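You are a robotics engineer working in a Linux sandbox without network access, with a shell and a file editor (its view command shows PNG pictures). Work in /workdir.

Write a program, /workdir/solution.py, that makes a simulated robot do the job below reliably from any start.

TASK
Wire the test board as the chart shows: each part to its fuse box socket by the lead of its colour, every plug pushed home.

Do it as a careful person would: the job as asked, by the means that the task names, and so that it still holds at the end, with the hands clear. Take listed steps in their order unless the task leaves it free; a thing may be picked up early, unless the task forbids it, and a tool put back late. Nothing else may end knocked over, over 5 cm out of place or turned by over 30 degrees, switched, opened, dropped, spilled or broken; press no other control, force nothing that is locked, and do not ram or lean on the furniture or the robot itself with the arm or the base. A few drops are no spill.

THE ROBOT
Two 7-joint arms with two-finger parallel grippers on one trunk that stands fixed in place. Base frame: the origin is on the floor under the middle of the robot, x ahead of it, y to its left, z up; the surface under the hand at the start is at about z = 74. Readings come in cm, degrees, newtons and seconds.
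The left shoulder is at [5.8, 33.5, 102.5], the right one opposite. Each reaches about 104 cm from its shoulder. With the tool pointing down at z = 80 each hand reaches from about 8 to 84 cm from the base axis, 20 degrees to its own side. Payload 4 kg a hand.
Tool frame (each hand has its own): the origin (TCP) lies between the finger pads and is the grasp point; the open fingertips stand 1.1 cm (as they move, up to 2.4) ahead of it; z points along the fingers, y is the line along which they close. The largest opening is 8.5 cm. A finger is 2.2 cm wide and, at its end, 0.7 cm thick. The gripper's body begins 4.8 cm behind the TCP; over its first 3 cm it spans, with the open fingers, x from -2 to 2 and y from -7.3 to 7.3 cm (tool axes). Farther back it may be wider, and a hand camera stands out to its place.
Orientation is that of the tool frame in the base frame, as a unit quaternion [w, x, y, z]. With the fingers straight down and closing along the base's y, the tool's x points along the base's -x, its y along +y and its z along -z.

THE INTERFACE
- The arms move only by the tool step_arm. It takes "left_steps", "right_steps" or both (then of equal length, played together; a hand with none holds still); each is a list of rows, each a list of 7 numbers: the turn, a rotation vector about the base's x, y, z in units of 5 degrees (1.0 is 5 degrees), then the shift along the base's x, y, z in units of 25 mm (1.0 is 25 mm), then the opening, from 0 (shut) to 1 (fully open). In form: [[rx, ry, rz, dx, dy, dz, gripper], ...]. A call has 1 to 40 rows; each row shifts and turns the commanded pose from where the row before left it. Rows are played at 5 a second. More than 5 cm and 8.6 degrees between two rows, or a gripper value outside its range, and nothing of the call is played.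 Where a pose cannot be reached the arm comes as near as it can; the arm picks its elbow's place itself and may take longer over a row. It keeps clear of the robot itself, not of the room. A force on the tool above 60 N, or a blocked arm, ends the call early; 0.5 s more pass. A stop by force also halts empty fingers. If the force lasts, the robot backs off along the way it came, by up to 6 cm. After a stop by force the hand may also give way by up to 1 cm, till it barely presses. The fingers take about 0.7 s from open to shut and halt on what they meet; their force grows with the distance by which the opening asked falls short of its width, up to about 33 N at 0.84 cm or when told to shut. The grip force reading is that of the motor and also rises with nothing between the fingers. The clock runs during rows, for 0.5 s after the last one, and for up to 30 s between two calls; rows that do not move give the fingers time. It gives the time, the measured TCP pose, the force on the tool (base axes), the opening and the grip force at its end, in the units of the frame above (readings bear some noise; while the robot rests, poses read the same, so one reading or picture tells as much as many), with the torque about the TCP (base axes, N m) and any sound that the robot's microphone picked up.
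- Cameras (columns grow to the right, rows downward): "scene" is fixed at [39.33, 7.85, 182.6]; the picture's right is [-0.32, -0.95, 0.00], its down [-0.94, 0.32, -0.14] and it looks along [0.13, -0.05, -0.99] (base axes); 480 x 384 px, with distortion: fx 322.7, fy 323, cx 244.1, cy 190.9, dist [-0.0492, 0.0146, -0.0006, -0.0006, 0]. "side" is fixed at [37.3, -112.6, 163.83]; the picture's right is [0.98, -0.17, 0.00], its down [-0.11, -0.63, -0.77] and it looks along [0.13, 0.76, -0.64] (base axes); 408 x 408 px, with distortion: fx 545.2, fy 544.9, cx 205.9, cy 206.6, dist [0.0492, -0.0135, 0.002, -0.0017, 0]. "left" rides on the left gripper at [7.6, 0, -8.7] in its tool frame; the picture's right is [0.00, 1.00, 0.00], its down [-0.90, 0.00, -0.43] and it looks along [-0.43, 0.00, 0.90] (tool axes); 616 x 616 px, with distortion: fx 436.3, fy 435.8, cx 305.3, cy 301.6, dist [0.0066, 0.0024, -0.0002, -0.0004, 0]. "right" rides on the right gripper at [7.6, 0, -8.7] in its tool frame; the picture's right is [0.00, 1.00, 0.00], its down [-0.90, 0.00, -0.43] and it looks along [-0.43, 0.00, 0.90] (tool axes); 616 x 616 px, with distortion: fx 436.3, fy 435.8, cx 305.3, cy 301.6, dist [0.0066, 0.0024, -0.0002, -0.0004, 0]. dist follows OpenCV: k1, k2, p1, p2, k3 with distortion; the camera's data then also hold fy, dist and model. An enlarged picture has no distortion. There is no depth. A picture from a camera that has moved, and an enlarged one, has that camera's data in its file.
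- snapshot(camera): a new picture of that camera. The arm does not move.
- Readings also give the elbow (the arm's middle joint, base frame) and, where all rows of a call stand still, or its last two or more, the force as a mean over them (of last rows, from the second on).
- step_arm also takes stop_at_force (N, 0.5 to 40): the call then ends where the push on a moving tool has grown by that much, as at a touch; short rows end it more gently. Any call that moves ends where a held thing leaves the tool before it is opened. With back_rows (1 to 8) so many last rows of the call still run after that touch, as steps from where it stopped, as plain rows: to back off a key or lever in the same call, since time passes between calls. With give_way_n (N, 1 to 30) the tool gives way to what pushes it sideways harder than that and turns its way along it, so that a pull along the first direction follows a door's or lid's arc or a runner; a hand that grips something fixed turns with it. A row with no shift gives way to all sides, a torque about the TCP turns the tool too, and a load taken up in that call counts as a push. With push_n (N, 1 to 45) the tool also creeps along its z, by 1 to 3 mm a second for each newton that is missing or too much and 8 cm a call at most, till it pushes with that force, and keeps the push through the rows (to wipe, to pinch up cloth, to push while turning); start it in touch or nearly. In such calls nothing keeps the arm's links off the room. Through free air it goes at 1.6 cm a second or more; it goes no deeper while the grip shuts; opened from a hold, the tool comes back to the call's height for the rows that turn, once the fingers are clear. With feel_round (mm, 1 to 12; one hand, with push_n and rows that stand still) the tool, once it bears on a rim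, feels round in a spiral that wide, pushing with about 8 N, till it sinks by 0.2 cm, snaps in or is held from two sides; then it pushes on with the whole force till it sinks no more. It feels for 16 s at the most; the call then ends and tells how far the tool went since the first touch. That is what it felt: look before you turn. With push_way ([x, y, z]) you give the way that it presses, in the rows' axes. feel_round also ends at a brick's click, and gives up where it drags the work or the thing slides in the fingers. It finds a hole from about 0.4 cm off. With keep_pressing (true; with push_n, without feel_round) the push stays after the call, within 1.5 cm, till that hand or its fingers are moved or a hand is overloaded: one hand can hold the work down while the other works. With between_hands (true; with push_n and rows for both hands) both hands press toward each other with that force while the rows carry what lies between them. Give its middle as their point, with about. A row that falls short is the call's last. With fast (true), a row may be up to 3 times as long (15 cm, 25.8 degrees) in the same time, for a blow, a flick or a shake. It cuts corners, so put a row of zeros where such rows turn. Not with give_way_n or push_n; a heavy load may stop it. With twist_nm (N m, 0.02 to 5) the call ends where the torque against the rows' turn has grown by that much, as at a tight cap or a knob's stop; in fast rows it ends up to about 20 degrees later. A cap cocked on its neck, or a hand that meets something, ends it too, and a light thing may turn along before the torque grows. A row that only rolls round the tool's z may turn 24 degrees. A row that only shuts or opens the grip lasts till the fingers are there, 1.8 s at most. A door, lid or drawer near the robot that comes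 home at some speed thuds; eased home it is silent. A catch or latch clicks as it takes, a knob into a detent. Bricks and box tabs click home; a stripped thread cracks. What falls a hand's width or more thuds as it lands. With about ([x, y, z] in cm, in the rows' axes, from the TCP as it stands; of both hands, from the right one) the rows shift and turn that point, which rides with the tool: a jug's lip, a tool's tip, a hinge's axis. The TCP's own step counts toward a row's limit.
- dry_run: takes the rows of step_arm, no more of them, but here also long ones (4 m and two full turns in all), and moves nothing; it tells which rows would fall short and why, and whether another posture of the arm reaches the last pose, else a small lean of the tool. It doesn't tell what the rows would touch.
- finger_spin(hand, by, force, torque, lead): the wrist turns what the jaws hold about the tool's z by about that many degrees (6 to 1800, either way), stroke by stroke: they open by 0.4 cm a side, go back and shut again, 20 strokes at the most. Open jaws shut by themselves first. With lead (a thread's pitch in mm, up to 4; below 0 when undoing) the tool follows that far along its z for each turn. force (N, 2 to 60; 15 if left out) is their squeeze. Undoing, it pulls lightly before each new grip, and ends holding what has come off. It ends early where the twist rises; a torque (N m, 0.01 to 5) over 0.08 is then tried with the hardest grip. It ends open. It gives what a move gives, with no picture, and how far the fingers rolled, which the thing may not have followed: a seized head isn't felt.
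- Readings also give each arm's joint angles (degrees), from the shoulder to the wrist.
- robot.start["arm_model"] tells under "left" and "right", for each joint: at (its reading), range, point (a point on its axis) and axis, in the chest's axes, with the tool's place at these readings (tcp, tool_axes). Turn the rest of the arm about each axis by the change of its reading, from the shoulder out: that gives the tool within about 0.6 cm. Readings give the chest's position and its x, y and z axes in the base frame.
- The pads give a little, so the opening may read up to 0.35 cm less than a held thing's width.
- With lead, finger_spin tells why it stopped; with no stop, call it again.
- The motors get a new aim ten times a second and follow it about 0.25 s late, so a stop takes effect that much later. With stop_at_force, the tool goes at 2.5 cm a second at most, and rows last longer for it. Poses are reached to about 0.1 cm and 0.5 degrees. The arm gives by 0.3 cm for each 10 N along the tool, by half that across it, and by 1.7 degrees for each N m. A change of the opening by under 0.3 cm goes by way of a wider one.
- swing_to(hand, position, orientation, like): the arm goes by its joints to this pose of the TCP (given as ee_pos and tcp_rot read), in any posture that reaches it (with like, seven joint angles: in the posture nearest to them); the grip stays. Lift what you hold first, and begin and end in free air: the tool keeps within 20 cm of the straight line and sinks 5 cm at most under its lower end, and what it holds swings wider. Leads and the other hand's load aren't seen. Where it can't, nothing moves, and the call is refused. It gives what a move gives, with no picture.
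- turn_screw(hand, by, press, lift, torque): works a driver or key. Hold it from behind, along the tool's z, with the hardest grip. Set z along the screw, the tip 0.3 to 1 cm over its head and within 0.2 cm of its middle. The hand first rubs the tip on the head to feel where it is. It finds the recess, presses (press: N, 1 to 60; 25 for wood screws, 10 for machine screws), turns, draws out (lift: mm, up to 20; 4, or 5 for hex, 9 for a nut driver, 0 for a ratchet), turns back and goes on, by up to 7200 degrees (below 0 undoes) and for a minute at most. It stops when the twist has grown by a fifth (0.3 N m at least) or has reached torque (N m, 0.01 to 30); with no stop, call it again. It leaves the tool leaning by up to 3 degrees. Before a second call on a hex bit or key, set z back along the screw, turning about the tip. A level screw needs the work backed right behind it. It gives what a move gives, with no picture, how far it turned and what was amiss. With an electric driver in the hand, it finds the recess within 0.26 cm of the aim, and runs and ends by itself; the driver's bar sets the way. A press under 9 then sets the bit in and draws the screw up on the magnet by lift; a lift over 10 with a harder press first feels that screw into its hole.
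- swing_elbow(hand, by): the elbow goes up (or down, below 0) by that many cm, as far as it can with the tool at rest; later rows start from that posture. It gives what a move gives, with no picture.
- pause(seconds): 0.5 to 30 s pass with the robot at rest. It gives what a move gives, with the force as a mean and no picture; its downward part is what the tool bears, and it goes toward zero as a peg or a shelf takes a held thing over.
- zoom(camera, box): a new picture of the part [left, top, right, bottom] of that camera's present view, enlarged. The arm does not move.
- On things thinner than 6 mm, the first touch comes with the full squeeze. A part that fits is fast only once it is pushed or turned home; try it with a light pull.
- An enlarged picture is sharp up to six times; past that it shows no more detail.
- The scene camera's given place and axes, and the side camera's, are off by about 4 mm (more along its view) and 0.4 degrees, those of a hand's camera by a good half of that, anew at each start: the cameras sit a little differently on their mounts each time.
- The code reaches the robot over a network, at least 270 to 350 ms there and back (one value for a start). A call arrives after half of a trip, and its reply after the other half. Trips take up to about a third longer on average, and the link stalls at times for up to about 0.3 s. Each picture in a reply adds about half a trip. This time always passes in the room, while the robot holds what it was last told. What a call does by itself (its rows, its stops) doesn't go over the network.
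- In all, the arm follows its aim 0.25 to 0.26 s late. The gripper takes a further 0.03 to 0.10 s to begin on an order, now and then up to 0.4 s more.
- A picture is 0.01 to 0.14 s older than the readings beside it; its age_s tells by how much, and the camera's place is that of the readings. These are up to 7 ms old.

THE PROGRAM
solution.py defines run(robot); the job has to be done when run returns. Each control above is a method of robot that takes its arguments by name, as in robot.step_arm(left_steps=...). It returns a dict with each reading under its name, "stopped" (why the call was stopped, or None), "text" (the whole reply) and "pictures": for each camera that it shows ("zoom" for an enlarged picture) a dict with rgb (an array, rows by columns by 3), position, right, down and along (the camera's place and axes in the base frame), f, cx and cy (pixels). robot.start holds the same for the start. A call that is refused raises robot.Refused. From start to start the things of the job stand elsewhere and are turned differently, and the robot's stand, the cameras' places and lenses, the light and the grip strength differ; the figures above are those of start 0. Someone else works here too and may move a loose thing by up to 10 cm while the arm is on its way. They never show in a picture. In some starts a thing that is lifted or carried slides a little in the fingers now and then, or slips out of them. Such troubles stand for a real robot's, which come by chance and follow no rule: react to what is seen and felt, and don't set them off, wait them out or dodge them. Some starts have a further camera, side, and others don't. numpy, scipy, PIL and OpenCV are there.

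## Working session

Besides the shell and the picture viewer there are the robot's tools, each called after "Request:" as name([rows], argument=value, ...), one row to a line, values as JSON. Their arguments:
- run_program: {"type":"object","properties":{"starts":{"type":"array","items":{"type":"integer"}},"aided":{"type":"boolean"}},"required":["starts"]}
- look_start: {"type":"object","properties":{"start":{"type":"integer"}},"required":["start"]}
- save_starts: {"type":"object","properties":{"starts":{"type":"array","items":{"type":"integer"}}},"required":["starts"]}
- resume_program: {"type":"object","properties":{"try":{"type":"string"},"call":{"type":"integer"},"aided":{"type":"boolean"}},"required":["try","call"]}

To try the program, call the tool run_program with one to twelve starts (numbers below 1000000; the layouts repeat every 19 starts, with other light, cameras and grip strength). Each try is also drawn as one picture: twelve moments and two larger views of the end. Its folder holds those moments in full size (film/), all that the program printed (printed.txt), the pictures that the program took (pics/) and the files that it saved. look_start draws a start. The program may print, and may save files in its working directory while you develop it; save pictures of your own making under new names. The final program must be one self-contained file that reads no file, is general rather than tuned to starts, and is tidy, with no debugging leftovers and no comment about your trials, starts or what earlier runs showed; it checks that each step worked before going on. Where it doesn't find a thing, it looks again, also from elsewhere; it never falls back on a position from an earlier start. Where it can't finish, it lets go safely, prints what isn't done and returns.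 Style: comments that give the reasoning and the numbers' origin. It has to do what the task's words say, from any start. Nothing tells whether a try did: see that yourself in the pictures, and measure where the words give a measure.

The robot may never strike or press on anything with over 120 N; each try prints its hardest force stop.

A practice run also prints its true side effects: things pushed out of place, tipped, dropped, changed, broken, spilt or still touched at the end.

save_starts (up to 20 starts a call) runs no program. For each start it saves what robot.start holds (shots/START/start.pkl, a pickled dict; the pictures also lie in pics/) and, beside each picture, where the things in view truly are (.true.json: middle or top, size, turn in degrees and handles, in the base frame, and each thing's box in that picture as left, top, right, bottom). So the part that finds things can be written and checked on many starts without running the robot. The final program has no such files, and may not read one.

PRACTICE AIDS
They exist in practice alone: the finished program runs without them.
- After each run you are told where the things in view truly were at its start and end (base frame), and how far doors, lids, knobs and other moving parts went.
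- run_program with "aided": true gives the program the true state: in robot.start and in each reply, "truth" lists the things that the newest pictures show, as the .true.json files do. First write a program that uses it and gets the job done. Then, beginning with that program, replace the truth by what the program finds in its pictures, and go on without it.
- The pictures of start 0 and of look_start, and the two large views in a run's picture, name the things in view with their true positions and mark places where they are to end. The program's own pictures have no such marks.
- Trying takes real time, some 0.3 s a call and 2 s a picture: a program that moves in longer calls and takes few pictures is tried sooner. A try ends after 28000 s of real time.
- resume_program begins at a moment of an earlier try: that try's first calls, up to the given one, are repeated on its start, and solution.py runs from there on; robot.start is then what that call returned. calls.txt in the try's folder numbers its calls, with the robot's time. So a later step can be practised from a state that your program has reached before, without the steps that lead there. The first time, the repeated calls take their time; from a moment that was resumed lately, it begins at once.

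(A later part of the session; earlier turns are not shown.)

```bash
cd /workdir && cat src/10_head.py src/20_view.py src/30_arm.py
```

```text
"""Wire the test board as its chart shows.

The sockets face up and the plugs lie flat, so each plug is taken slantwise
from its cable side: a quarter turn then stands it pin down with the hand
still above it and the hand camera looking at the pin.

Lengths are in cm, angles in radians unless a name or comment says degrees.
"""
import collections
import contextlib
import functools
import itertools

import cv2
import numpy as np
from scipy.optimize import least_squares, linear_sum_assignment
from scipy.spatial.transform import Rotation

HANDS = ("left", "right")
SIDE = {"left": 1.0, "right": -1.0}
OTHER = {"left": "right", "right": "left"}
UP = np.array([0.0, 0.0, 1.0])
TABLE_Z = 74.0      # the task's figure; the survey of the board refines it
FULL_OPEN = 8.5     # the task's largest opening
# A hand camera's place and axes (right, down, along) in the tool frame: the
# task's figures, with one more digit from the pictures' camera data.
CAMERA_AT = np.array([7.57, 0.0, -8.68])
CAMERA_AXES = np.array([[0.0, 1.0, 0.0], [-0.9024, 0.0, -0.4309], [-0.4309, 0.0, 0.9024]])

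# A plug, measured in enlarged hand pictures. Its place is the middle of its body.
BODY_LENGTH, BODY_RADIUS = 2.7, 0.65
EDGE = 0.12         # the rounding of the body's edges
PIN_LENGTH = 0.9
BOOT_LENGTH, BOOT_RADII = 0.9, (0.40, 0.27)
CABLE_RADIUS = 0.175
TIP_AHEAD = BODY_LENGTH / 2 + PIN_LENGTH
BOOT_BEHIND = BODY_LENGTH / 2 + BOOT_LENGTH
# There are 30.5 cm of cable from boot to boot; its two end bends use up the rest.
TETHER = 26.0
STRETCHED = 30.5 + 2 * BOOT_BEHIND      # from plug to plug of a straight lead

# The board, triangulated from hand pictures. Its own frame starts on the table
# under the middle fuse socket; x runs to the parts, y to the left.
FUSE_TOP, TERMINAL_TOP, PLATE_TOP = 3.6, 3.0, 0.4
SOCKETS = np.array([[0.0, 4.0 * k, FUSE_TOP] for k in (2, 1, 0, -1, -2)]
                   + [[8.6, 12.5 * k, TERMINAL_TOP] for k in (2, 1, 0, -1, -2)])
FUSES, TERMINALS = range(5), range(5, 10)
RING_RADIUS, HOLE_RADIUS = 0.38, 0.34
# Boxes are (x0, x1, y0, y1, top).
PLATE = (-4.9, 24.4, -32.3, 32.3, PLATE_TOP)
FUSE_BOX = (-3.7, 1.7, -10.4, 10.4, FUSE_TOP)
FUSE_LUGS = (-2.2, 0.6, -12.8, 12.8, 0.8)
BLOCKS = [(5.3, 9.9, y - 4.1, y + 4.1, TERMINAL_TOP) for y in SOCKETS[5:, 1]]
PARTS = (14.5, 26.0, -32.3, 32.3, 14.0)     # as tall as the headlamp throughout
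CHART_ZONE = (24.5, 60.0, -45.0, 45.0, 28.0)
TABLE_AREA = (-25.0, 50.0, -65.0, 65.0)

# Hue bands in degrees, after the table has been balanced to grey; the limits
# lie midway between the colours of the leads.
HUES = {"red": (-25, 13), "orange": (13, 38), "yellow": (38, 75),
        "green": (105, 165), "blue": (207, 245)}


class Failed(Exception):
    """A step did not work; the caller may look again and try anew."""


def unit(v):
    v = np.asarray(v, float)
    return v / np.maximum(np.linalg.norm(v, axis=-1, keepdims=True), 1e-9)


def turn(axis, angle):
    return Rotation.from_rotvec(unit(axis) * angle).as_matrix()


def heading(angle):
    return np.array([np.cos(angle), np.sin(angle), 0.0])


def angle_between(a, b):
    """The angle of the turn that takes frame a to frame b (also for stacks)."""
    return np.arccos(np.clip(((a * b).sum((-1, -2)) - 1) / 2, -1, 1))


def grid(xs, ys, z):
    x, y = np.meshgrid(xs, ys, indexing="ij")
    return np.stack([x, y, np.full_like(x, z)], -1)


# ---------------------------------------------------------------- pictures

class View:
    """A picture with its camera, corrected by that camera's calibration.

    fix holds the camera's turn and shift on its mount, then the shift of its
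    given place in the base frame.
    """

    def __init__(self, picture, fix=np.zeros(9), gains=np.ones(3)):
        self.picture, self.gains = picture, gains
        self.rgb = np.asarray(picture["rgb"])
        axes = np.array([picture[k] for k in ("right", "down", "along")], float)
        place = np.asarray(picture["position"], float) - fix[6:]
        self.place = place + fix[3:6] @ axes
        self.axes = Rotation.from_rotvec(fix[:3]).as_matrix() @ axes
        # For a hand camera this is the tool's pose, with less noise than its reading.
        frame = Rotation.from_matrix(axes.T @ CAMERA_AXES).as_matrix()
        self.tool = place - frame @ CAMERA_AT, frame
        self.focal = np.array([picture["f"], picture.get("fy", picture["f"])], float)
        # The camera data put a pixel's middle at half-integers, arrays at integers.
        self.centre = np.array([picture["cx"], picture["cy"]], float) - 0.5
        self.dist = np.asarray(picture.get("dist", np.zeros(5)), float)
        self.hidden = np.zeros(self.rgb.shape[:2], np.uint8)   # covered by the hand itself
        self._colours = None

    def project(self, points):
        local = (np.asarray(points, float) - self.place) @ self.axes.T
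        depth = np.maximum(local[..., 2], 0.1)
        x, y = np.clip(local[..., 0] / depth, -3, 3), np.clip(local[..., 1] / depth, -3, 3)
        k1, k2, p1, p2, k3 = self.dist
        r2 = x * x + y * y
        radial = 1 + r2 * (k1 + r2 * (k2 + r2 * k3))
        return np.stack([x * radial + 2 * p1 * x * y + p2 * (r2 + 2 * x * x),
                         y * radial + p1 * (r2 + 2 * y * y) + 2 * p2 * x * y],
                        -1) * self.focal + self.centre

    def rays(self, pixels):
        flat = (np.asarray(pixels, float).reshape(-1, 1, 2) - self.centre) / self.focal
        ideal = cv2.undistortPoints(flat, np.eye(3), self.dist).reshape(-1, 2)
        return unit(np.c_[ideal, np.ones(len(ideal))] @ self.axes)

    def on_level(self, pixels, z):
        rays = self.rays(pixels)
        return self.place + rays * ((z - self.place[2]) / np.minimum(rays[:, 2], -1e-3))[:, None]

    def sample(self, image, points, border=0):
        """The values of an image of this view at a 2-D array of points in space."""
        uv = self.project(points).astype(np.float32)
        return cv2.remap(image, uv[..., 0], uv[..., 1], cv2.INTER_LINEAR,
                         borderMode=cv2.BORDER_CONSTANT, borderValue=border)

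    def sees(self, points):
        points = np.asarray(points, float)
        rows = points.reshape(1, -1, 3) if points.ndim < 3 else points
        return self.sample(self.hidden, rows, 255).reshape(points.shape[:-1]) == 0

    def hide(self, solids):
        """Mark what lies behind these convex solids (arrays of corners) as unseen."""
        for corners in solids:
            if ((corners - self.place) @ self.axes[2]).min() > 1:
                outline = cv2.convexHull(self.project(corners).round().astype(np.int32))
                cv2.fillConvexPoly(self.hidden, outline, 255)
        margin = 2 * int(self.focal[0] * 0.02) + 1     # 0.25 cm at the fingers' distance
        self.hidden = cv2.dilate(self.hidden, np.ones((margin, margin), np.uint8))

    def grey(self):
        return self.rgb.astype(np.float32).mean(2)

    def colours(self):
        """For each lead colour, how surely (0 to 1) each pixel shows it."""
        if self._colours is None:
            rgb = cv2.GaussianBlur(self.rgb.astype(np.float32), (0, 0), 0.6)
            rgb *= self.gains.astype(np.float32)
            hue = (cv2.cvtColor(rgb / 255, cv2.COLOR_RGB2HSV)[..., 0] + 60) % 360 - 60
            # Adding 15 grey levels keeps the grain of black things from counting as colour.
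            saturation = (rgb.max(2) - rgb.min(2)) / (rgb.max(2) + 15)
            vivid = np.clip((saturation - 0.22) / 0.28, 0, 1) * (self.hidden == 0)
            self._colours = {name: (vivid * ((hue >= low) & (hue < high))).astype(np.float32)
                             for name, (low, high) in HUES.items()}
        return self._colours


# ---------------------------------------------------------------- the robot's shape

def euler_zyz(frames, sign):
    """The z-y-z angles of a stack of frames, with the middle angle of the given sign."""
    return np.stack([np.arctan2(sign * frames[:, 1, 2], sign * frames[:, 0, 2]),
                     sign * np.arccos(np.clip(frames[:, 2, 2], -1, 1)),
                     np.arctan2(sign * frames[:, 2, 1], -sign * frames[:, 2, 0])], 1)


class Arm:
    """The kinematics of one arm, from the model that the start gives."""

    def __init__(self, start, hand):
        model = start["arm_model"][hand]
        chest, axes = np.array(start["chest position"]), np.array(start["chest axes"])
        self.side = SIDE[hand]
        self.at, self.limits = np.radians(model["at"]), np.radians(model["range"])
        self.points = np.array(model["point"]) @ axes + chest
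        self.axes = unit(np.array(model["axis"]) @ axes)
        self.tcp = np.array(model["tcp"]) @ axes + chest
        self.tool = (np.array(model["tool_axes"]) @ axes).T
        # With all joints at zero the arm stands upright, its axes along z and y in turn.
        tcp, tool, points, spin = (v[0] for v in self.forward(np.zeros((1, 7))))
        self.signs = np.sign(spin[:, 1] + spin[:, 2])
        self.upright_tool = tool
        self.shoulder = np.r_[points[0, :2], points[1, 2]]
        self.lengths = np.diff([points[1, 2], points[3, 2], points[5, 2], tcp[2]])

    def forward(self, q):
        """For rows of joint angles: the TCP, the tool frame, the joints' points and axes."""
        frame, shift = np.tile(np.eye(3), (len(q), 1, 1)), np.zeros((len(q), 3))
        points, axes = np.empty((2, len(q), 7, 3))
        for i in range(7):
            points[:, i], axes[:, i] = frame @ self.points[i] + shift, frame @ self.axes[i]
            cross = np.cross(np.eye(3), self.axes[i])
            angle = (q[:, i] - self.at[i])[:, None, None]
            frame = frame @ (np.eye(3) + np.sin(angle) * cross + (1 - np.cos(angle)) * cross @ cross)
            shift = points[:, i] - frame @ self.points[i]
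        return frame @ self.tcp + shift, frame @ self.tool, points, axes

    def settle(self, q, place, frame=None):
        """Change rows of joint angles the least to put the TCP (and the tool frame) right."""
        # With no frame given, the wrist, and so the tool's turn, is left nearly alone.
        weights = np.r_[[1.0] * 4, [0.3 if frame is None else 1.0] * 3]
        for _ in range(8):
            tcp, tool, points, axes = self.forward(q)
            error, jacobian = (place - tcp) / 30, np.cross(axes, tcp[:, None] - points) / 30 * weights[:, None]
            if frame is not None:
                twist = Rotation.from_matrix(frame @ tool.transpose(0, 2, 1)).as_rotvec()
                error, jacobian = np.c_[error, twist], np.concatenate([jacobian, axes], 2)
            gram = jacobian.transpose(0, 2, 1) @ jacobian + 2e-3 * np.eye(error.shape[1])
            step = (jacobian @ np.linalg.solve(gram, error[..., None]))[..., 0]
            q = q + np.clip(step, -0.3, 0.3) * weights
            if frame is None:
                q = np.clip(q, *(self.limits + [0.05, -0.05]).T)
        return q

    def strain(self, q):
        """How awkward rows of joint angles are; infinite where they will not do."""
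        room = np.degrees(np.minimum(q - self.limits[:, 0], self.limits[:, 1] - q))
        elbow = self.forward(q)[2][:, 3]
        outward = elbow[:, 1] * self.side
        cost = (np.clip(1 - room / 30, 0, None) ** 2).sum(1) * 3
        # A straight wrist or an upright upper arm makes small tool moves into large joint moves.
        cost += 3 * np.clip(1 - np.abs(np.degrees(q[:, 5])) / 25, 0, None) ** 2
        cost += 3 * np.clip(1 - np.abs(np.degrees(q[:, 1])) / 15, 0, None) ** 2
        # The elbow stays up, off the other arm's side and off the room's side wall.
        cost += (np.clip(118 - elbow[:, 2], 0, None) / 15) ** 2
        cost += (np.clip(30 - outward, 0, None) / 16) ** 2 + (np.clip(outward - 58, 0, None) / 8) ** 2
        return np.where((room.min(1) < 5) | (elbow[:, 2] < 96) | (outward < -6), np.inf, cost)

    def postures(self, place, frame):
        """Usable joint angles for a tool pose, over the elbow's circle and both wrist flips."""
        upper, fore, hand = self.lengths
        reach = place - hand * frame[:, 2] - self.shoulder
        span = np.linalg.norm(reach)
        along = (upper ** 2 - fore ** 2 + span ** 2) / (2 * span)
        if span > upper + fore - 1 or abs(along) >= upper:
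            return np.empty((0, 7)), np.empty(0)
        across = unit(np.cross(UP, reach))
        swivel = np.radians(np.arange(-96, 97, 8))[:, None]
        out = np.cos(swivel) * np.cross(reach / span, across) + np.sin(swivel) * across
        elbow = along * reach / span + np.sqrt(upper ** 2 - along ** 2) * out
        first, second = elbow / upper, (reach - elbow) / fore
        hinge = self.signs[3] * unit(np.cross(first, second))
        bend = self.signs[3] * np.arccos(np.clip((first * second).sum(1), -1, 1))
        shoulder = euler_zyz(np.stack([np.cross(hinge, first), hinge, first], 2), self.signs[1])
        forearm = np.stack([np.cross(hinge, second), hinge, second], 2)
        wrist = forearm.transpose(0, 2, 1) @ frame @ self.upright_tool.T
        q = np.vstack([np.c_[shoulder, bend, euler_zyz(wrist, sign)] for sign in (1, -1)])
        q = self.settle(q * self.signs, place, frame)    # takes up the links' 1 cm side offsets
        cost = self.strain(q)
        good = np.isfinite(cost) & (np.linalg.norm(self.forward(q)[0] - place, axis=1) < 0.2)
        return q[good], cost[good]


def fingertip_ahead(opening):
    """The fingertips ride on a circle: 1.1 cm ahead of the TCP when open, 2.4 when shut."""
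    return np.sqrt(7.6 ** 2 - (opening / 2) ** 2) - 5.2


def gripper_solids(opening):
    """The gripper as convex solids in the tool frame, from pictures by the other hand.

    Returns the two fingers' solids and those of the rest.
    """
    def solid(*sections):
        return np.array([[x, y, z] for z, xs, ys in sections for x in xs for y in ys], float)

    tip, half = fingertip_ahead(opening), opening / 2
    fingers, rest = [], []
    for s in (1, -1):
        fingers.append(solid((tip, (-1.1, 1.1), (s * half, s * (half + 0.7))),
                             (tip - 3.8, (-1.1, 1.1), (s * half, s * (half + 0.7)))))
        fingers.append(solid((tip - 0.3, (-0.7, 0.7), (s * half, s * (half + 1.1))),
                             (tip - 3.8, (-0.9, 0.9), (s * half, s * (half + 1.7)))))
        rest.append(solid((tip - 3.7, (-1.4, 1.4), (s * half, s * (half + 1.9))),
                          (tip - 5.2, (-1.8, 1.8), (s * half, s * (half + 2.7)))))
        rest.append(solid((tip - 5.2, (-1.4, 1.4), (s * half, s * (half + 2.7))),
                          (-7.8, (-1.4, 1.4), (s * 0.7, s * 7.3))))
    rest.append(solid((-6.0, (-2.0, 2.0), (-3.0, 3.0)), (-11.0, (-3.3, 3.3), (-4.0, 4.0))))
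    rest.append(solid((-8.4, (-5.5, -2.0), (-2.0, 2.0)), (-14.0, (-5.5, -2.0), (-2.0, 2.0))))
    camera = [[x, y, z] for x, z in ((6.4, -9.4), (9.1, -8.3), (10.3, -10.8), (7.6, -12.0))
              for y in (-1.5, 1.5)]
    rest.append(np.array(camera))
    rest.append(solid((-14.0, (0.0, 8.0), (-4.7, 4.7)), (-18.0, (0.0, 8.0), (-4.7, 4.7))))
    return fingers, rest


def outline_points(solids):
    """The corners of solids and the points halfway between any two corners of each."""
    return np.unique(np.vstack([((s[:, None] + s[None]) / 2).reshape(-1, 3) for s in solids]), axis=0)


class Board:
    """Where the board stands, and what there is to keep clear of."""

    def __init__(self, x, y, table_z, yaw):
        self.origin, self.yaw = np.array([x, y, table_z]), yaw
        self.frame = turn(UP, yaw)
        self.sockets = self.to_base(SOCKETS)
        self.filled = {}        # socket number -> colour of the plug that stands in it

    def to_base(self, points):
        return np.asarray(points, float) @ self.frame.T + self.origin

    def to_board(self, points):
        return (np.asarray(points, float) - self.origin) @ self.frame

    def seated(self, socket, rise=0.0):
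        """A plug that is home in a socket, or short of that by rise."""
        return Plug(self.sockets[socket] + UP * (BODY_LENGTH / 2 + rise), -UP)

    def floor(self, points):
        """The height of what a loose plug would rest on at these points."""
        x, y, _ = np.moveaxis(self.to_board(points), -1, 0)
        tops = [top * ((x > x0) & (x < x1) & (y > y0) & (y < y1))
                for x0, x1, y0, y1, top in [PLATE, FUSE_LUGS, FUSE_BOX] + BLOCKS]
        return self.origin[2] + np.max(tops, axis=0)

    def arches(self):
        """Boxes round the cables of the standing plugs, which are stiff enough to stand in the air."""
        for colour in set(self.filled.values()):
            ends = SOCKETS[[k for k in self.filled if self.filled[k] == colour]]
            low, high = ends.min(0) - 3, ends.max(0) + 3
            span = np.linalg.norm(ends[0] - ends[-1]) if len(ends) == 2 else TETHER
            yield low[0], high[0], low[1], high[1], FUSE_TOP + BODY_LENGTH + BOOT_LENGTH + 14 - 0.35 * span

    def clearance(self, points, but=None, table=True, arches=False):
        """The distance from points to the nearest fixed thing or standing plug."""
        boxes = [FUSE_BOX, FUSE_LUGS, PARTS, CHART_ZONE] + BLOCKS + (list(self.arches()) if arches else [])
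        for k in self.filled:
            if k != but:
                x, y, z = SOCKETS[k]
                boxes.append((x - BODY_RADIUS, x + BODY_RADIUS, y - BODY_RADIUS, y + BODY_RADIUS,
                              z + BODY_LENGTH + BOOT_LENGTH + 1.0))
        x, y, z = np.moveaxis(self.to_board(points), -1, 0)
        nearest = z - PLATE_TOP if table else np.full(z.shape, np.inf)
        for x0, x1, y0, y1, top in boxes:
            gaps = np.stack([np.maximum(x0 - x, x - x1), np.maximum(y0 - y, y - y1), z - top])
            outside = np.sqrt((np.maximum(gaps, 0) ** 2).sum(0))
            nearest = np.minimum(nearest, outside + np.minimum(gaps.max(0), 0))
        return nearest


def arm_spheres(arm, q):
    """Middles of spheres, 5 cm in radius, that cover the arm from shoulder to gripper."""
    tcp, _, points, _ = arm.forward(q)
    links = ((points[:, 1], points[:, 3], np.linspace(0.2, 1, 5)),
             (points[:, 3], points[:, 5], np.linspace(0.2, 1, 5)),
             (points[:, 5], tcp, np.linspace(0.14, 0.55, 4)))
    return np.concatenate([a[:, None] + (b - a)[:, None] * s[:, None] for a, b, s in links], 1)
```

```bash
cd /workdir && cat src/40_rig.py src/50_survey.py
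```

```text
# ---------------------------------------------------------------- moving

class Rig:
    """The robot, with its readings, camera calibration and checked moves."""

    def __init__(self, robot):
        self.robot, self.state = robot, robot.start
        self.arms = {h: Arm(robot.start, h) for h in HANDS}
        self.aim = {h: self.pose(h) for h in HANDS}     # rows start from the commanded pose
        self.grip = {h: 1.0 for h in HANDS}
        self.parked = {h: self.joints(h) for h in HANDS}    # how each arm last stood by
        self.fix, self.gains = {}, {}
        self.board = None
        self.heard = ""         # all sounds so far

    def call(self, name, **arguments):
        reply = getattr(self.robot, name)(**arguments)
        self.state = {**self.state, **reply}
        self.heard += str(reply.get("heard", ""))
        return reply

    def pose(self, hand):
        w, x, y, z = self.state[hand + "_tcp_rot"]
        return np.array(self.state[hand + "_ee_pos"], float), Rotation.from_quat([x, y, z, w]).as_matrix()

    def joints(self, hand):
        return np.radians(self.state[hand + "_joint angles"])

    def opening(self, hand):
        return float(self.state[hand + "_grip_width"])

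    # -- pictures

    def view_of(self, camera, picture):
        view = View(picture, self.fix.get(camera, np.zeros(9)), self.gains.get(camera, np.ones(3)))
        if camera in HANDS:
            place, frame = view.tool
            fingers, rest = gripper_solids(min(self.opening(camera), FULL_OPEN))
            view.hide([solid @ frame.T + place for solid in fingers + rest[:5]])
        return view

    def look(self, camera):
        return self.view_of(camera, self.call("snapshot", camera=camera)["pictures"][camera])

    def enlarge(self, camera, middle, size):
        """An enlarged square of the camera's view, kept within the picture."""
        height, width = self.robot.start["pictures"][camera]["rgb"].shape[:2]
        left, top = np.clip(np.asarray(middle) - size / 2, 0, [width - size, height - size])
        box = [int(left), int(top), int(left) + int(size), int(top) + int(size)]
        return self.view_of(camera, self.call("zoom", camera=camera, box=box)["pictures"]["zoom"])

    def camera_pose(self, target, distance, azimuth, slant):
        """The tool pose from which the hand's camera looks at target, toward the azimuth
        and slanted from the vertical (both in degrees)."""
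        azimuth, slant = np.radians([azimuth, slant])
        right = np.cross(UP, heading(azimuth))
        # Aiming 10 degrees past the target keeps it in the half that the fingers leave free.
        sight, along = (heading(azimuth) * np.sin(a) - UP * np.cos(a) for a in (slant, slant + 0.175))
        frame = np.array([right, np.cross(along, right), along]).T @ CAMERA_AXES
        return target - distance * sight - frame @ CAMERA_AT, frame

    def look_from(self, hand, target, stands):
        """A picture of target from the first (distance, azimuth, slant) that is within reach."""
        for stand in stands:
            try:
                self.go(hand, *self.camera_pose(target, *stand))
                return self.look(hand)
            except Failed:
                continue
        raise Failed(f"the {hand} hand reaches no place to look from")

    # -- short, straight moves

    def step(self, hand, place=None, frame=None, opening=None, pace=3.0, rest=0, **options):
        """Move the aim in a straight line, pace cm a row; returns why it stopped, or None."""
        old_place, old_frame = self.aim[hand]
        place = old_place if place is None else np.asarray(place, float)
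        frame = old_frame if frame is None else frame
        if opening is not None:
            self.grip[hand] = float(np.clip(opening / FULL_OPEN, 0, 1))
        twist = np.degrees(Rotation.from_matrix(frame @ old_frame.T).as_rotvec())
        count = int(np.clip(np.ceil(max(np.linalg.norm(place - old_place) / pace,
                                        np.linalg.norm(twist) / 6)), 1, 40 - rest))
        row = np.r_[twist / 5, (place - old_place) / 2.5] / count     # the rows' units
        rows = [row.tolist() + [self.grip[hand]]] * count + [[0.0] * 6 + [self.grip[hand]]] * rest
        try:
            reply = self.call("step_arm", **{hand + "_steps": rows}, **options)
        except self.robot.Refused as refusal:
            raise Failed(f"a move was refused: {refusal}") from None
        stopped = reply["stopped"] or next((str(v) for k, v in reply.items() if "out of reach" in k), None)
        self.aim[hand] = self.pose(hand) if stopped else (place, frame)
        return stopped

    def glide(self, hand, *pose, **options):
        """A straight move that has to get there."""
        stopped = self.step(hand, *pose, **options)
        if stopped:
            raise Failed(f"a move was stopped: {stopped}")

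    # -- long moves, planned in joint angles

    def room_along(self, hand, q, arches=False, later=False):
        """How far the arm keeps from everything else at rows of joint angles.

        later asks for a time when the other arm is parked and the fingers hold a plug.
        """
        arm, other = self.arms[hand], OTHER[hand]
        tcp, tool, _, _ = arm.forward(q)
        fingers, rest = gripper_solids(2 * BODY_RADIUS if later else min(self.opening(hand), FULL_OPEN))
        corners = np.vstack(fingers + rest) @ tool.transpose(0, 2, 1) + tcp[:, None]
        spheres = arm_spheres(arm, q)
        if self.board is None:      # until the board is found, keep over its tallest part
            room = np.minimum(corners[..., 2].min(1), spheres[..., 2].min(1) - 5) - TABLE_Z - PARTS[4]
        else:
            room = np.minimum(self.board.clearance(corners, arches=arches).min(1),
                              self.board.clearance(spheres, arches=arches).min(1) - 7)
        theirs = (self.parked[other] if later else self.joints(other))[None]
        theirs = np.vstack([arm_spheres(self.arms[other], theirs)[0], self.arms[other].forward(theirs)[0]])
        mine = np.concatenate([spheres, tcp[:, None]], 1)
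        apart = np.linalg.norm(mine[:, :, None] - theirs, axis=3).min((1, 2))
        # The arms stand on a shelf at the table's height, on columns some 5 cm in radius.
        columns = (corners - arm.shoulder)[..., [0, 2]].max(2).min(1) - 7
        return np.min([room, apart - 17, columns], axis=0)

    def route(self, hand, start, goal, rises, through=None, **setting):
        """Joint angles along a clear way from one posture to another, or None.

        The joints move evenly, and are then bent so that the TCP goes in straight lines
        through the given points, if any, and higher by the least of the rises that will do.
        setting goes to room_along.
        """
        arm = self.arms[hand]
        share = np.linspace(0, 1, 33)
        even = start + share[:, None] * (goal - start)
        line = arm.forward(even)[0]
        if through is not None:
            knots = np.vstack([line[0], *through, line[-1]])
            gone = np.r_[0, np.cumsum(np.linalg.norm(np.diff(knots, axis=0), axis=1) + 0.01)]
            line = np.stack([np.interp(share * gone[-1], gone, v) for v in knots.T], 1)
        # Near its ends a way need keep no more room than the ends themselves have.
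        at_ends = self.room_along(hand, even[[0, -1]], **setting)
        wanted = np.minimum(3.0, np.minimum(at_ends[0] - 0.5 + 15 * share,
                                            at_ends[1] - 0.5 + 15 * (1 - share)))
        for rise in rises:
            track = line + UP * rise * np.sin(np.pi * share)[:, None] ** 0.6
            q = arm.settle(even, track)
            tcp = arm.forward(q)[0]
            if (np.linalg.norm(tcp - track, axis=1).max() < 2 and np.abs(np.diff(q, axis=0)).max() < 0.3
                    and np.abs(tcp[:, 1]).max() < 68 and (self.room_along(hand, q, **setting) >= wanted).all()):
                return q
        return None

    def swing(self, hand, q, place, frame):
        """Swing to a pose in the posture q; returns False if the robot refuses."""
        x, y, z, w = Rotation.from_matrix(frame).as_quat()
        try:
            reply = self.call("swing_to", hand=hand, position=place.tolist(),
                              orientation=[w, x, y, z], like=np.degrees(q).tolist())
        except self.robot.Refused:
            return False
        self.aim[hand] = self.pose(hand) if reply["stopped"] else (place, frame)
        if reply["stopped"]:
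            raise Failed(f"a swing was stopped: {reply['stopped']}")
        return True

    def follow(self, hand, way, pose, slack=2.0):
        """Swing along a route in the fewest legs that keep the TCP within slack of it."""
        arm, last = self.arms[hand], len(way) - 1
        tcp, tool = arm.forward(way)[:2]
        here, longest = 0, last
        while here < last:
            for there in range(min(last, here + longest), here, -1):
                share = np.linspace(0, 1, there - here + 1)[:, None]
                leg = arm.forward(way[here] + share * (way[there] - way[here]))[0]
                chord = tcp[here] + share * (tcp[there] - tcp[here])
                # swing_to itself allows 20 cm off the chord and 5 cm under its lower end.
                if (np.linalg.norm(leg - tcp[here:there + 1], axis=1).max() < slack
                        and np.linalg.norm(leg - chord, axis=1).max() < 16
                        and leg[:, 2].min() > chord[:, 2].min() - 3.5):
                    break
            goal = pose if there == last else (tcp[there], tool[there])
            if not self.swing(hand, way[there], *goal):
                note('refused', here, there, np.degrees(way[here]).round(), np.degrees(way[there]).round(), goal[0])
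                if there - here > 4:
                    longest = (there - here) // 2
                    continue
                self.glide(hand, *goal)     # so short a leg is as good as straight
            here, longest = there, last

    def go(self, hand, place, frame, like=None, thrift=0.5):
        """Bring the empty hand to a pose, in an easy posture (or one like the given).

        thrift is what a radian of joint travel counts against the posture's strain.
        """
        options, cost = self.arms[hand].postures(place, frame)
        if like is None:
            cost = cost + thrift * np.linalg.norm(options - self.joints(hand), axis=1)
        else:
            cost = np.linalg.norm(options - like, axis=1)
        goals = [goal for goal in options[np.argsort(cost)[:12 if like is None else 2]]
                 if self.room_along(hand, goal[None])[0] > 0.5]
        for arches, goal, through in itertools.product((True, False), goals, (None, [])):
            way = self.route(hand, self.joints(hand), goal, (0, 7, 14, 22), through, arches=arches)
            if way is not None:
                return self.follow(hand, way, (place, frame))
        raise Failed(f"no clear way for the {hand} hand")

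    def park(self, hand):
        """Up and out to the hand's own side, clear of the other arm's work."""
        place = np.array([34.0, 56.0 * SIDE[hand], 114.0])
        if np.linalg.norm(self.pose(hand)[0] - place) > 3:
            # Turned a little, so that the last joint is well inside its range.
            frame = turn(UP, np.radians(50) * SIDE[hand]) @ np.diag([-1.0, 1.0, -1.0])
            self.go(hand, place, frame, thrift=0.1)
            self.parked[hand] = self.joints(hand)


# ---------------------------------------------------------------- the board and the chart

def find_board(views):
    """The board's rough place: five pale blocks and a dark bar, each unlike all around it."""
    cell = 0.4
    xs, ys = np.arange(15, 105, cell), np.arange(-75, 75, cell)

    def contrast(image, seen, box, sign):
        depth, width = int((box[1] - box[0]) / cell), int((box[3] - box[2]) / cell)
        inside = cv2.blur(image, (width - 1, depth - 1))
        ends, sides = cv2.blur(image, (width, 2)), cv2.blur(image, (2, depth))
        around = [np.roll(ends, s * (depth // 2 + 3), 0) for s in (1, -1)]
        around += [np.roll(sides, s * (width // 2 + 3), 1) for s in (1, -1)]
        weakest = np.sort([sign * (inside - a) for a in around], axis=0)[:2].mean(0)
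        return np.clip(weakest, 0, 0.25) * 4 * seen

    def at(score, box):
        return np.roll(score, [-round((box[0] + box[1]) / 2 / cell),
                               -round((box[2] + box[3]) / 2 / cell)], (0, 1))

    best = (0.0, None)
    for yaw in np.radians([0, 3, -3, 6, -6, 9, -9, 12, -12, 15, -15]):
        points = grid(xs, ys, TABLE_Z + TERMINAL_TOP) @ turn(UP, yaw).T
        maps = [(np.log(v.sample(v.grey(), points) + 10), v.sees(points)) for v in views]
        block = np.max([contrast(*m, BLOCKS[0], 1) for m in maps], axis=0)
        bar = np.max([contrast(*m, FUSE_BOX, -1) for m in maps], axis=0)
        score = cv2.GaussianBlur(sum(at(block, b) for b in BLOCKS) + 2 * at(bar, FUSE_BOX), (0, 0), 1.5) / 7
        if score.max() > best[0]:
            x, y, _ = points[np.unravel_index(score.argmax(), score.shape)]
            best = (score.max(), Board(x, y, TABLE_Z, yaw))
    if best[0] < 0.35:
        raise Failed("the board is not in view")
    return best[1]


def find_sockets(view, board, reach):
    """Pixels of the sockets that a view shows, each within reach of where it is expected."""
    cell = 0.03
    span = np.arange(-18, 19) * cell
    radius = np.hypot(*np.meshgrid(span, span))
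    ring = np.exp(-((radius - RING_RADIUS) / 0.07) ** 2).astype(np.float32)   # bright, on black
    dot = np.clip((radius - HOLE_RADIUS) / 0.1, -0.5, 0.5).astype(np.float32)  # dark, on cream
    steps = int(reach / cell)
    patch = grid(*[np.arange(-steps - 18, steps + 19) * cell] * 2, 0.0)
    grey, scores = view.grey(), {}
    for k, socket in enumerate(board.sockets):
        if view.sees(socket + patch[::10, ::10]).all():
            scores[k] = cv2.matchTemplate(view.sample(grey, socket + patch),
                                          ring if k in FUSES else dot, cv2.TM_CCOEFF_NORMED)
    if not scores:
        return {}
    # All sockets of a view are off by about the same, which tells them from letters and glints.
    near = np.ones((21, 21), np.uint8)
    together = cv2.GaussianBlur(sum(cv2.dilate(s, near) for s in scores.values()), (0, 0), 5)
    common = np.zeros(together.shape, np.uint8)
    common[np.unravel_index(together.argmax(), together.shape)] = 1
    found = {}
    for k, score in scores.items():
        score = score * cv2.dilate(common, near, iterations=2)
        if score.max() > 0.55:
            weights = np.clip(score - 0.9 * score.max(), 0, None)
            offset = (patch[18:-18, 18:-18] * weights[..., None]).sum((0, 1)) / weights.sum()
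            found[k] = view.project(board.sockets[k] + offset)
    return found


def adjust(board, sightings, shifts):
    """Fit the board's place and both hand cameras' mounting errors to sightings of sockets.

    sightings are (hand, picture, {socket: pixel}), and shifts tell how far each
    camera's given place is off in the base frame. Returns the board, the
    cameras' corrections and the typical miss in pixels.
    """
    spread = np.tile([0.004] * 3 + [0.25] * 3, 2)   # the task's figures for a hand camera

    def fixes(v):
        return {hand: np.r_[mount, shifts[hand]] for hand, mount in zip(HANDS, v[4:].reshape(2, 6))}

    def misses(v):
        sockets = Board(*v[:4]).sockets
        return np.concatenate([(View(picture, fixes(v)[hand]).project(sockets[list(found)])
                                - list(found.values())).ravel()
                               for hand, picture, found in sightings if found])

    # A socket's middle is found to about 0.2 px.
    fit = least_squares(lambda v: np.r_[misses(v) / 0.2, v[4:] / spread],
                        np.r_[board.origin, board.yaw, np.zeros(12)], loss="soft_l1",
                        x_scale=np.r_[1, 1, 1, 0.02, spread])
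    return Board(*fit.x[:4]), fixes(fit.x), np.median(np.abs(misses(fit.x)))


def grey_gains(views, board):
    """Channel gains that make the table in front of the board grey for this camera."""
    points = board.to_base(grid(np.arange(-23, -5.0), np.arange(-55, 55.0), 0.0))
    samples = np.vstack([np.empty((0, 3))] + [v.sample(v.rgb, points)[v.sees(points)] for v in views])
    if len(samples) < 20:
        raise Failed("the table is not in view")
    colour = np.median(samples, axis=0)
    return colour.mean() / colour


def glyph(patch, dark):
    """Lettering cut to its bounds and scaled to one size, so that two can be correlated."""
    # Taking the background line by line drops edges that run right across the patch.
    ink = -patch if dark else patch
    ink = ink - np.percentile(ink, 20, axis=1, keepdims=True)
    ink = np.clip(ink / (np.percentile(ink, 99) + 1e-3), 0, 1)
    count, labels, stats, _ = cv2.connectedComponentsWithStats((ink > 0.55).astype(np.uint8), connectivity=4)
    # Letters are tall and clear of the patch's rim; edges, holes and specks are not.
    inner = [i for i in range(1, count) if min(stats[i, :2]) > 0
             and (stats[i, :2] + stats[i, 2:4] < patch.shape[::-1]).all()]
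    tallest = max(stats[inner, 3], default=0)
    if tallest < 0.2 * len(patch):
        return None
    rows, columns = np.nonzero(np.isin(labels, [i for i in inner if stats[i, 3] > 0.7 * tallest]))
    cut = ink[rows.min():rows.max() + 1, columns.min():columns.max() + 1].astype(np.float32)
    cut = cv2.GaussianBlur(cv2.resize(cut, (128 if dark else 20, 24), interpolation=cv2.INTER_AREA), (0, 0), 1.3)
    return unit((cut - cut.mean()).ravel())


def read_labels(views, board):
    """The lettering beside each socket, from every view that shows it whole."""
    labels = {k: [] for k in range(10)}
    for view in views:
        for k, (x, y, z) in enumerate(SOCKETS):
            far, near, half = (-1.2, -3.65, 1.4) if k in FUSES else (-0.6, -3.2, 4.1)
            points = board.to_base(grid(np.arange(x + far, x + near, -0.03), np.arange(y + half, y - half, -0.03), z))
            if view.sees(points).all():
                shape = glyph(view.sample(view.grey(), points), dark=k in TERMINALS)
                if shape is not None:
                    labels[k].append(shape)
    return labels


def read_chart(view, board):
    """The chart's rows as (colour, the number's lettering, the part's lettering)."""
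    # Seen on an upright plane behind the board, the rows are level and read left to right.
    left, high = np.meshgrid(np.arange(40, -40, -0.1), np.arange(36, -14, -0.1))
    plane = board.to_base(np.stack([np.full_like(left, 34.0), left, high], -1))
    grey, stripes = view.sample(view.grey(), plane), {colour: [] for colour in HUES}
    for colour, sureness in view.colours().items():
        count, labels, stats, _ = cv2.connectedComponentsWithStats(
            (view.sample(sureness, plane) > 0.5).astype(np.uint8))
        for i in range(1, count):
            length, area = stats[i, 2], stats[i, 4]
            if length > 80 and 4 < area / length < length / 7:      # over 8 cm long, and thin
                down, across = np.nonzero(labels == i)
                ends = np.percentile(across, [0.5, 99.5])
                stripes[colour].append((colour, np.c_[ends, np.polyval(np.polyfit(across, down, 1), ends)]))
    if not all(stripes.values()):
        raise Failed("the chart's five colour bars are not all in view")
    # The bars are the five stripes that lie closest together.
    bars = min(itertools.product(*stripes.values()), key=lambda five: np.std([e for _, e in five], axis=0).sum())
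    bars = sorted(bars, key=lambda bar: bar[1][:, 1].mean())
    # In the chart's own coordinates a bar runs from 0 to 1 and the rows are 1 apart.
    ideal = np.float32([[end, row] for row in range(5) for end in (0, 1)])
    warp, _ = cv2.findHomography(ideal, np.vstack([ends for _, ends in bars]).astype(np.float32))

    def patch(start, stop, top, bottom):
        uv = np.stack(np.meshgrid(np.arange(start, stop, 0.003), np.arange(top, bottom, 0.012)), -1)
        uv = cv2.perspectiveTransform(uv.astype(np.float32), warp)
        return cv2.remap(grey, uv[..., 0], uv[..., 1], cv2.INTER_LINEAR)

    rows = [(colour, glyph(patch(-0.23, -0.05, row - 0.75, row + 0.3), dark=False),
             glyph(patch(1.015, 2.0, row - 0.5, row + 0.45), dark=True)) for row, (colour, _) in enumerate(bars)]
    if any(shape is None for row in rows for shape in row[1:]):
        raise Failed("the chart's lettering is not all in view")
    return rows


def match_chart(rows, labels):
    """For each colour its fuse socket and its terminal: those lettered like its row."""
    sockets = []
    for column, group in ((1, FUSES), (2, TERMINALS)):
        likeness = np.array([[max([row[column] @ shape for shape in labels[k]], default=0.0)
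                              for k in group] for row in rows])
        chosen = linear_sum_assignment(-likeness)[1]
        if (likeness.argmax(1) != chosen).any() or likeness[range(5), chosen].min() < 0.7:
            raise Failed("the chart's lettering does not match the board's")
        sockets.append([group[i] for i in chosen])
    return {row[0]: pair for row, pair in zip(rows, zip(*sockets))}


def survey(rig):
    """Find the board, calibrate the cameras on its sockets and read the chart."""
    views = [rig.view_of(camera, picture) for camera, picture in rig.robot.start["pictures"].items()]
    for hand in HANDS:
        rig.park(hand)
    scene = rig.look("scene")
    try:
        rig.board = find_board([scene] + views)
    except Failed:
        for hand in HANDS:
            views.append(rig.look_from(hand, np.array([60.0, 12 * SIDE[hand], TABLE_Z]),
                                       [(45, 0, 25), (42, -20 * SIDE[hand], 35)]))
            rig.park(hand)
        rig.board = find_board(views)
    rig.gains["scene"] = grey_gains([scene], rig.board)

    # Turning and tilting a hand between pictures tells its camera's offset from the board's.
    sightings, shifts = [], {}
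    for hand in HANDS:
        s, offsets = SIDE[hand], []
        rig.park(OTHER[hand])
        for y, stands in ((14, [(27, 35 * s, 5), (27, 25 * s, 15), (27, 10 * s, 20)]),
                          (10, [(32, 0, 12), (30, 0, 25)]),
                          (4, [(22, 0, 50), (22, -15 * s, 50)]),
                          (6, [(24, -65 * s, 48), (24, -45 * s, 48)])):
            try:
                view = rig.look_from(hand, rig.board.to_base([4, y * s, TERMINAL_TOP]), stands)
            except Failed:
                continue
            sightings.append((hand, view))
            offsets.append(view.tool[0] - rig.pose(hand)[0])
        rig.gains[hand] = grey_gains([view for h, view in sightings if h == hand], rig.board)
        shifts[hand] = np.mean(offsets, axis=0)
    for reach in (1.5, 0.4):
        found = []
        for hand, view in sightings:
            corrected = View(view.picture, rig.fix.get(hand, np.zeros(9)))
            corrected.hidden = view.hidden
            found.append((hand, corrected, find_sockets(corrected, rig.board, reach)))
        if min(sum(len(f) for h, _, f in found if h == hand) for hand in HANDS) < 10:
            raise Failed("too few sockets were seen")
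        rig.board, rig.fix, miss = adjust(rig.board, [(h, v.picture, f) for h, v, f in found], shifts)
    print(f"board at {rig.board.origin.round(2)}, turned {np.degrees(rig.board.yaw):.1f} degrees; "
          f"sockets fit to {miss:.2f} px")
    if miss > 1.5:
        raise Failed("the sockets do not fit the board")
    labels = read_labels([view for _, view, _ in found], rig.board)

    for hand, distance, azimuth, slant in (("right", 50, 8, 50), ("right", 54, 15, 45),
                                           ("left", 50, -8, 50), ("left", 56, -15, 45)):
        try:
            rig.park(OTHER[hand])
            view = rig.look_from(hand, rig.board.to_base([32, 0, 11]),
                                 [(distance, azimuth, slant), (distance, 2 * azimuth, slant + 6)])
            return match_chart(read_chart(view, rig.board), labels)
        except Failed as trouble:
            print(f"looking at the chart again: {trouble}")
    raise Failed("the chart could not be read")
```

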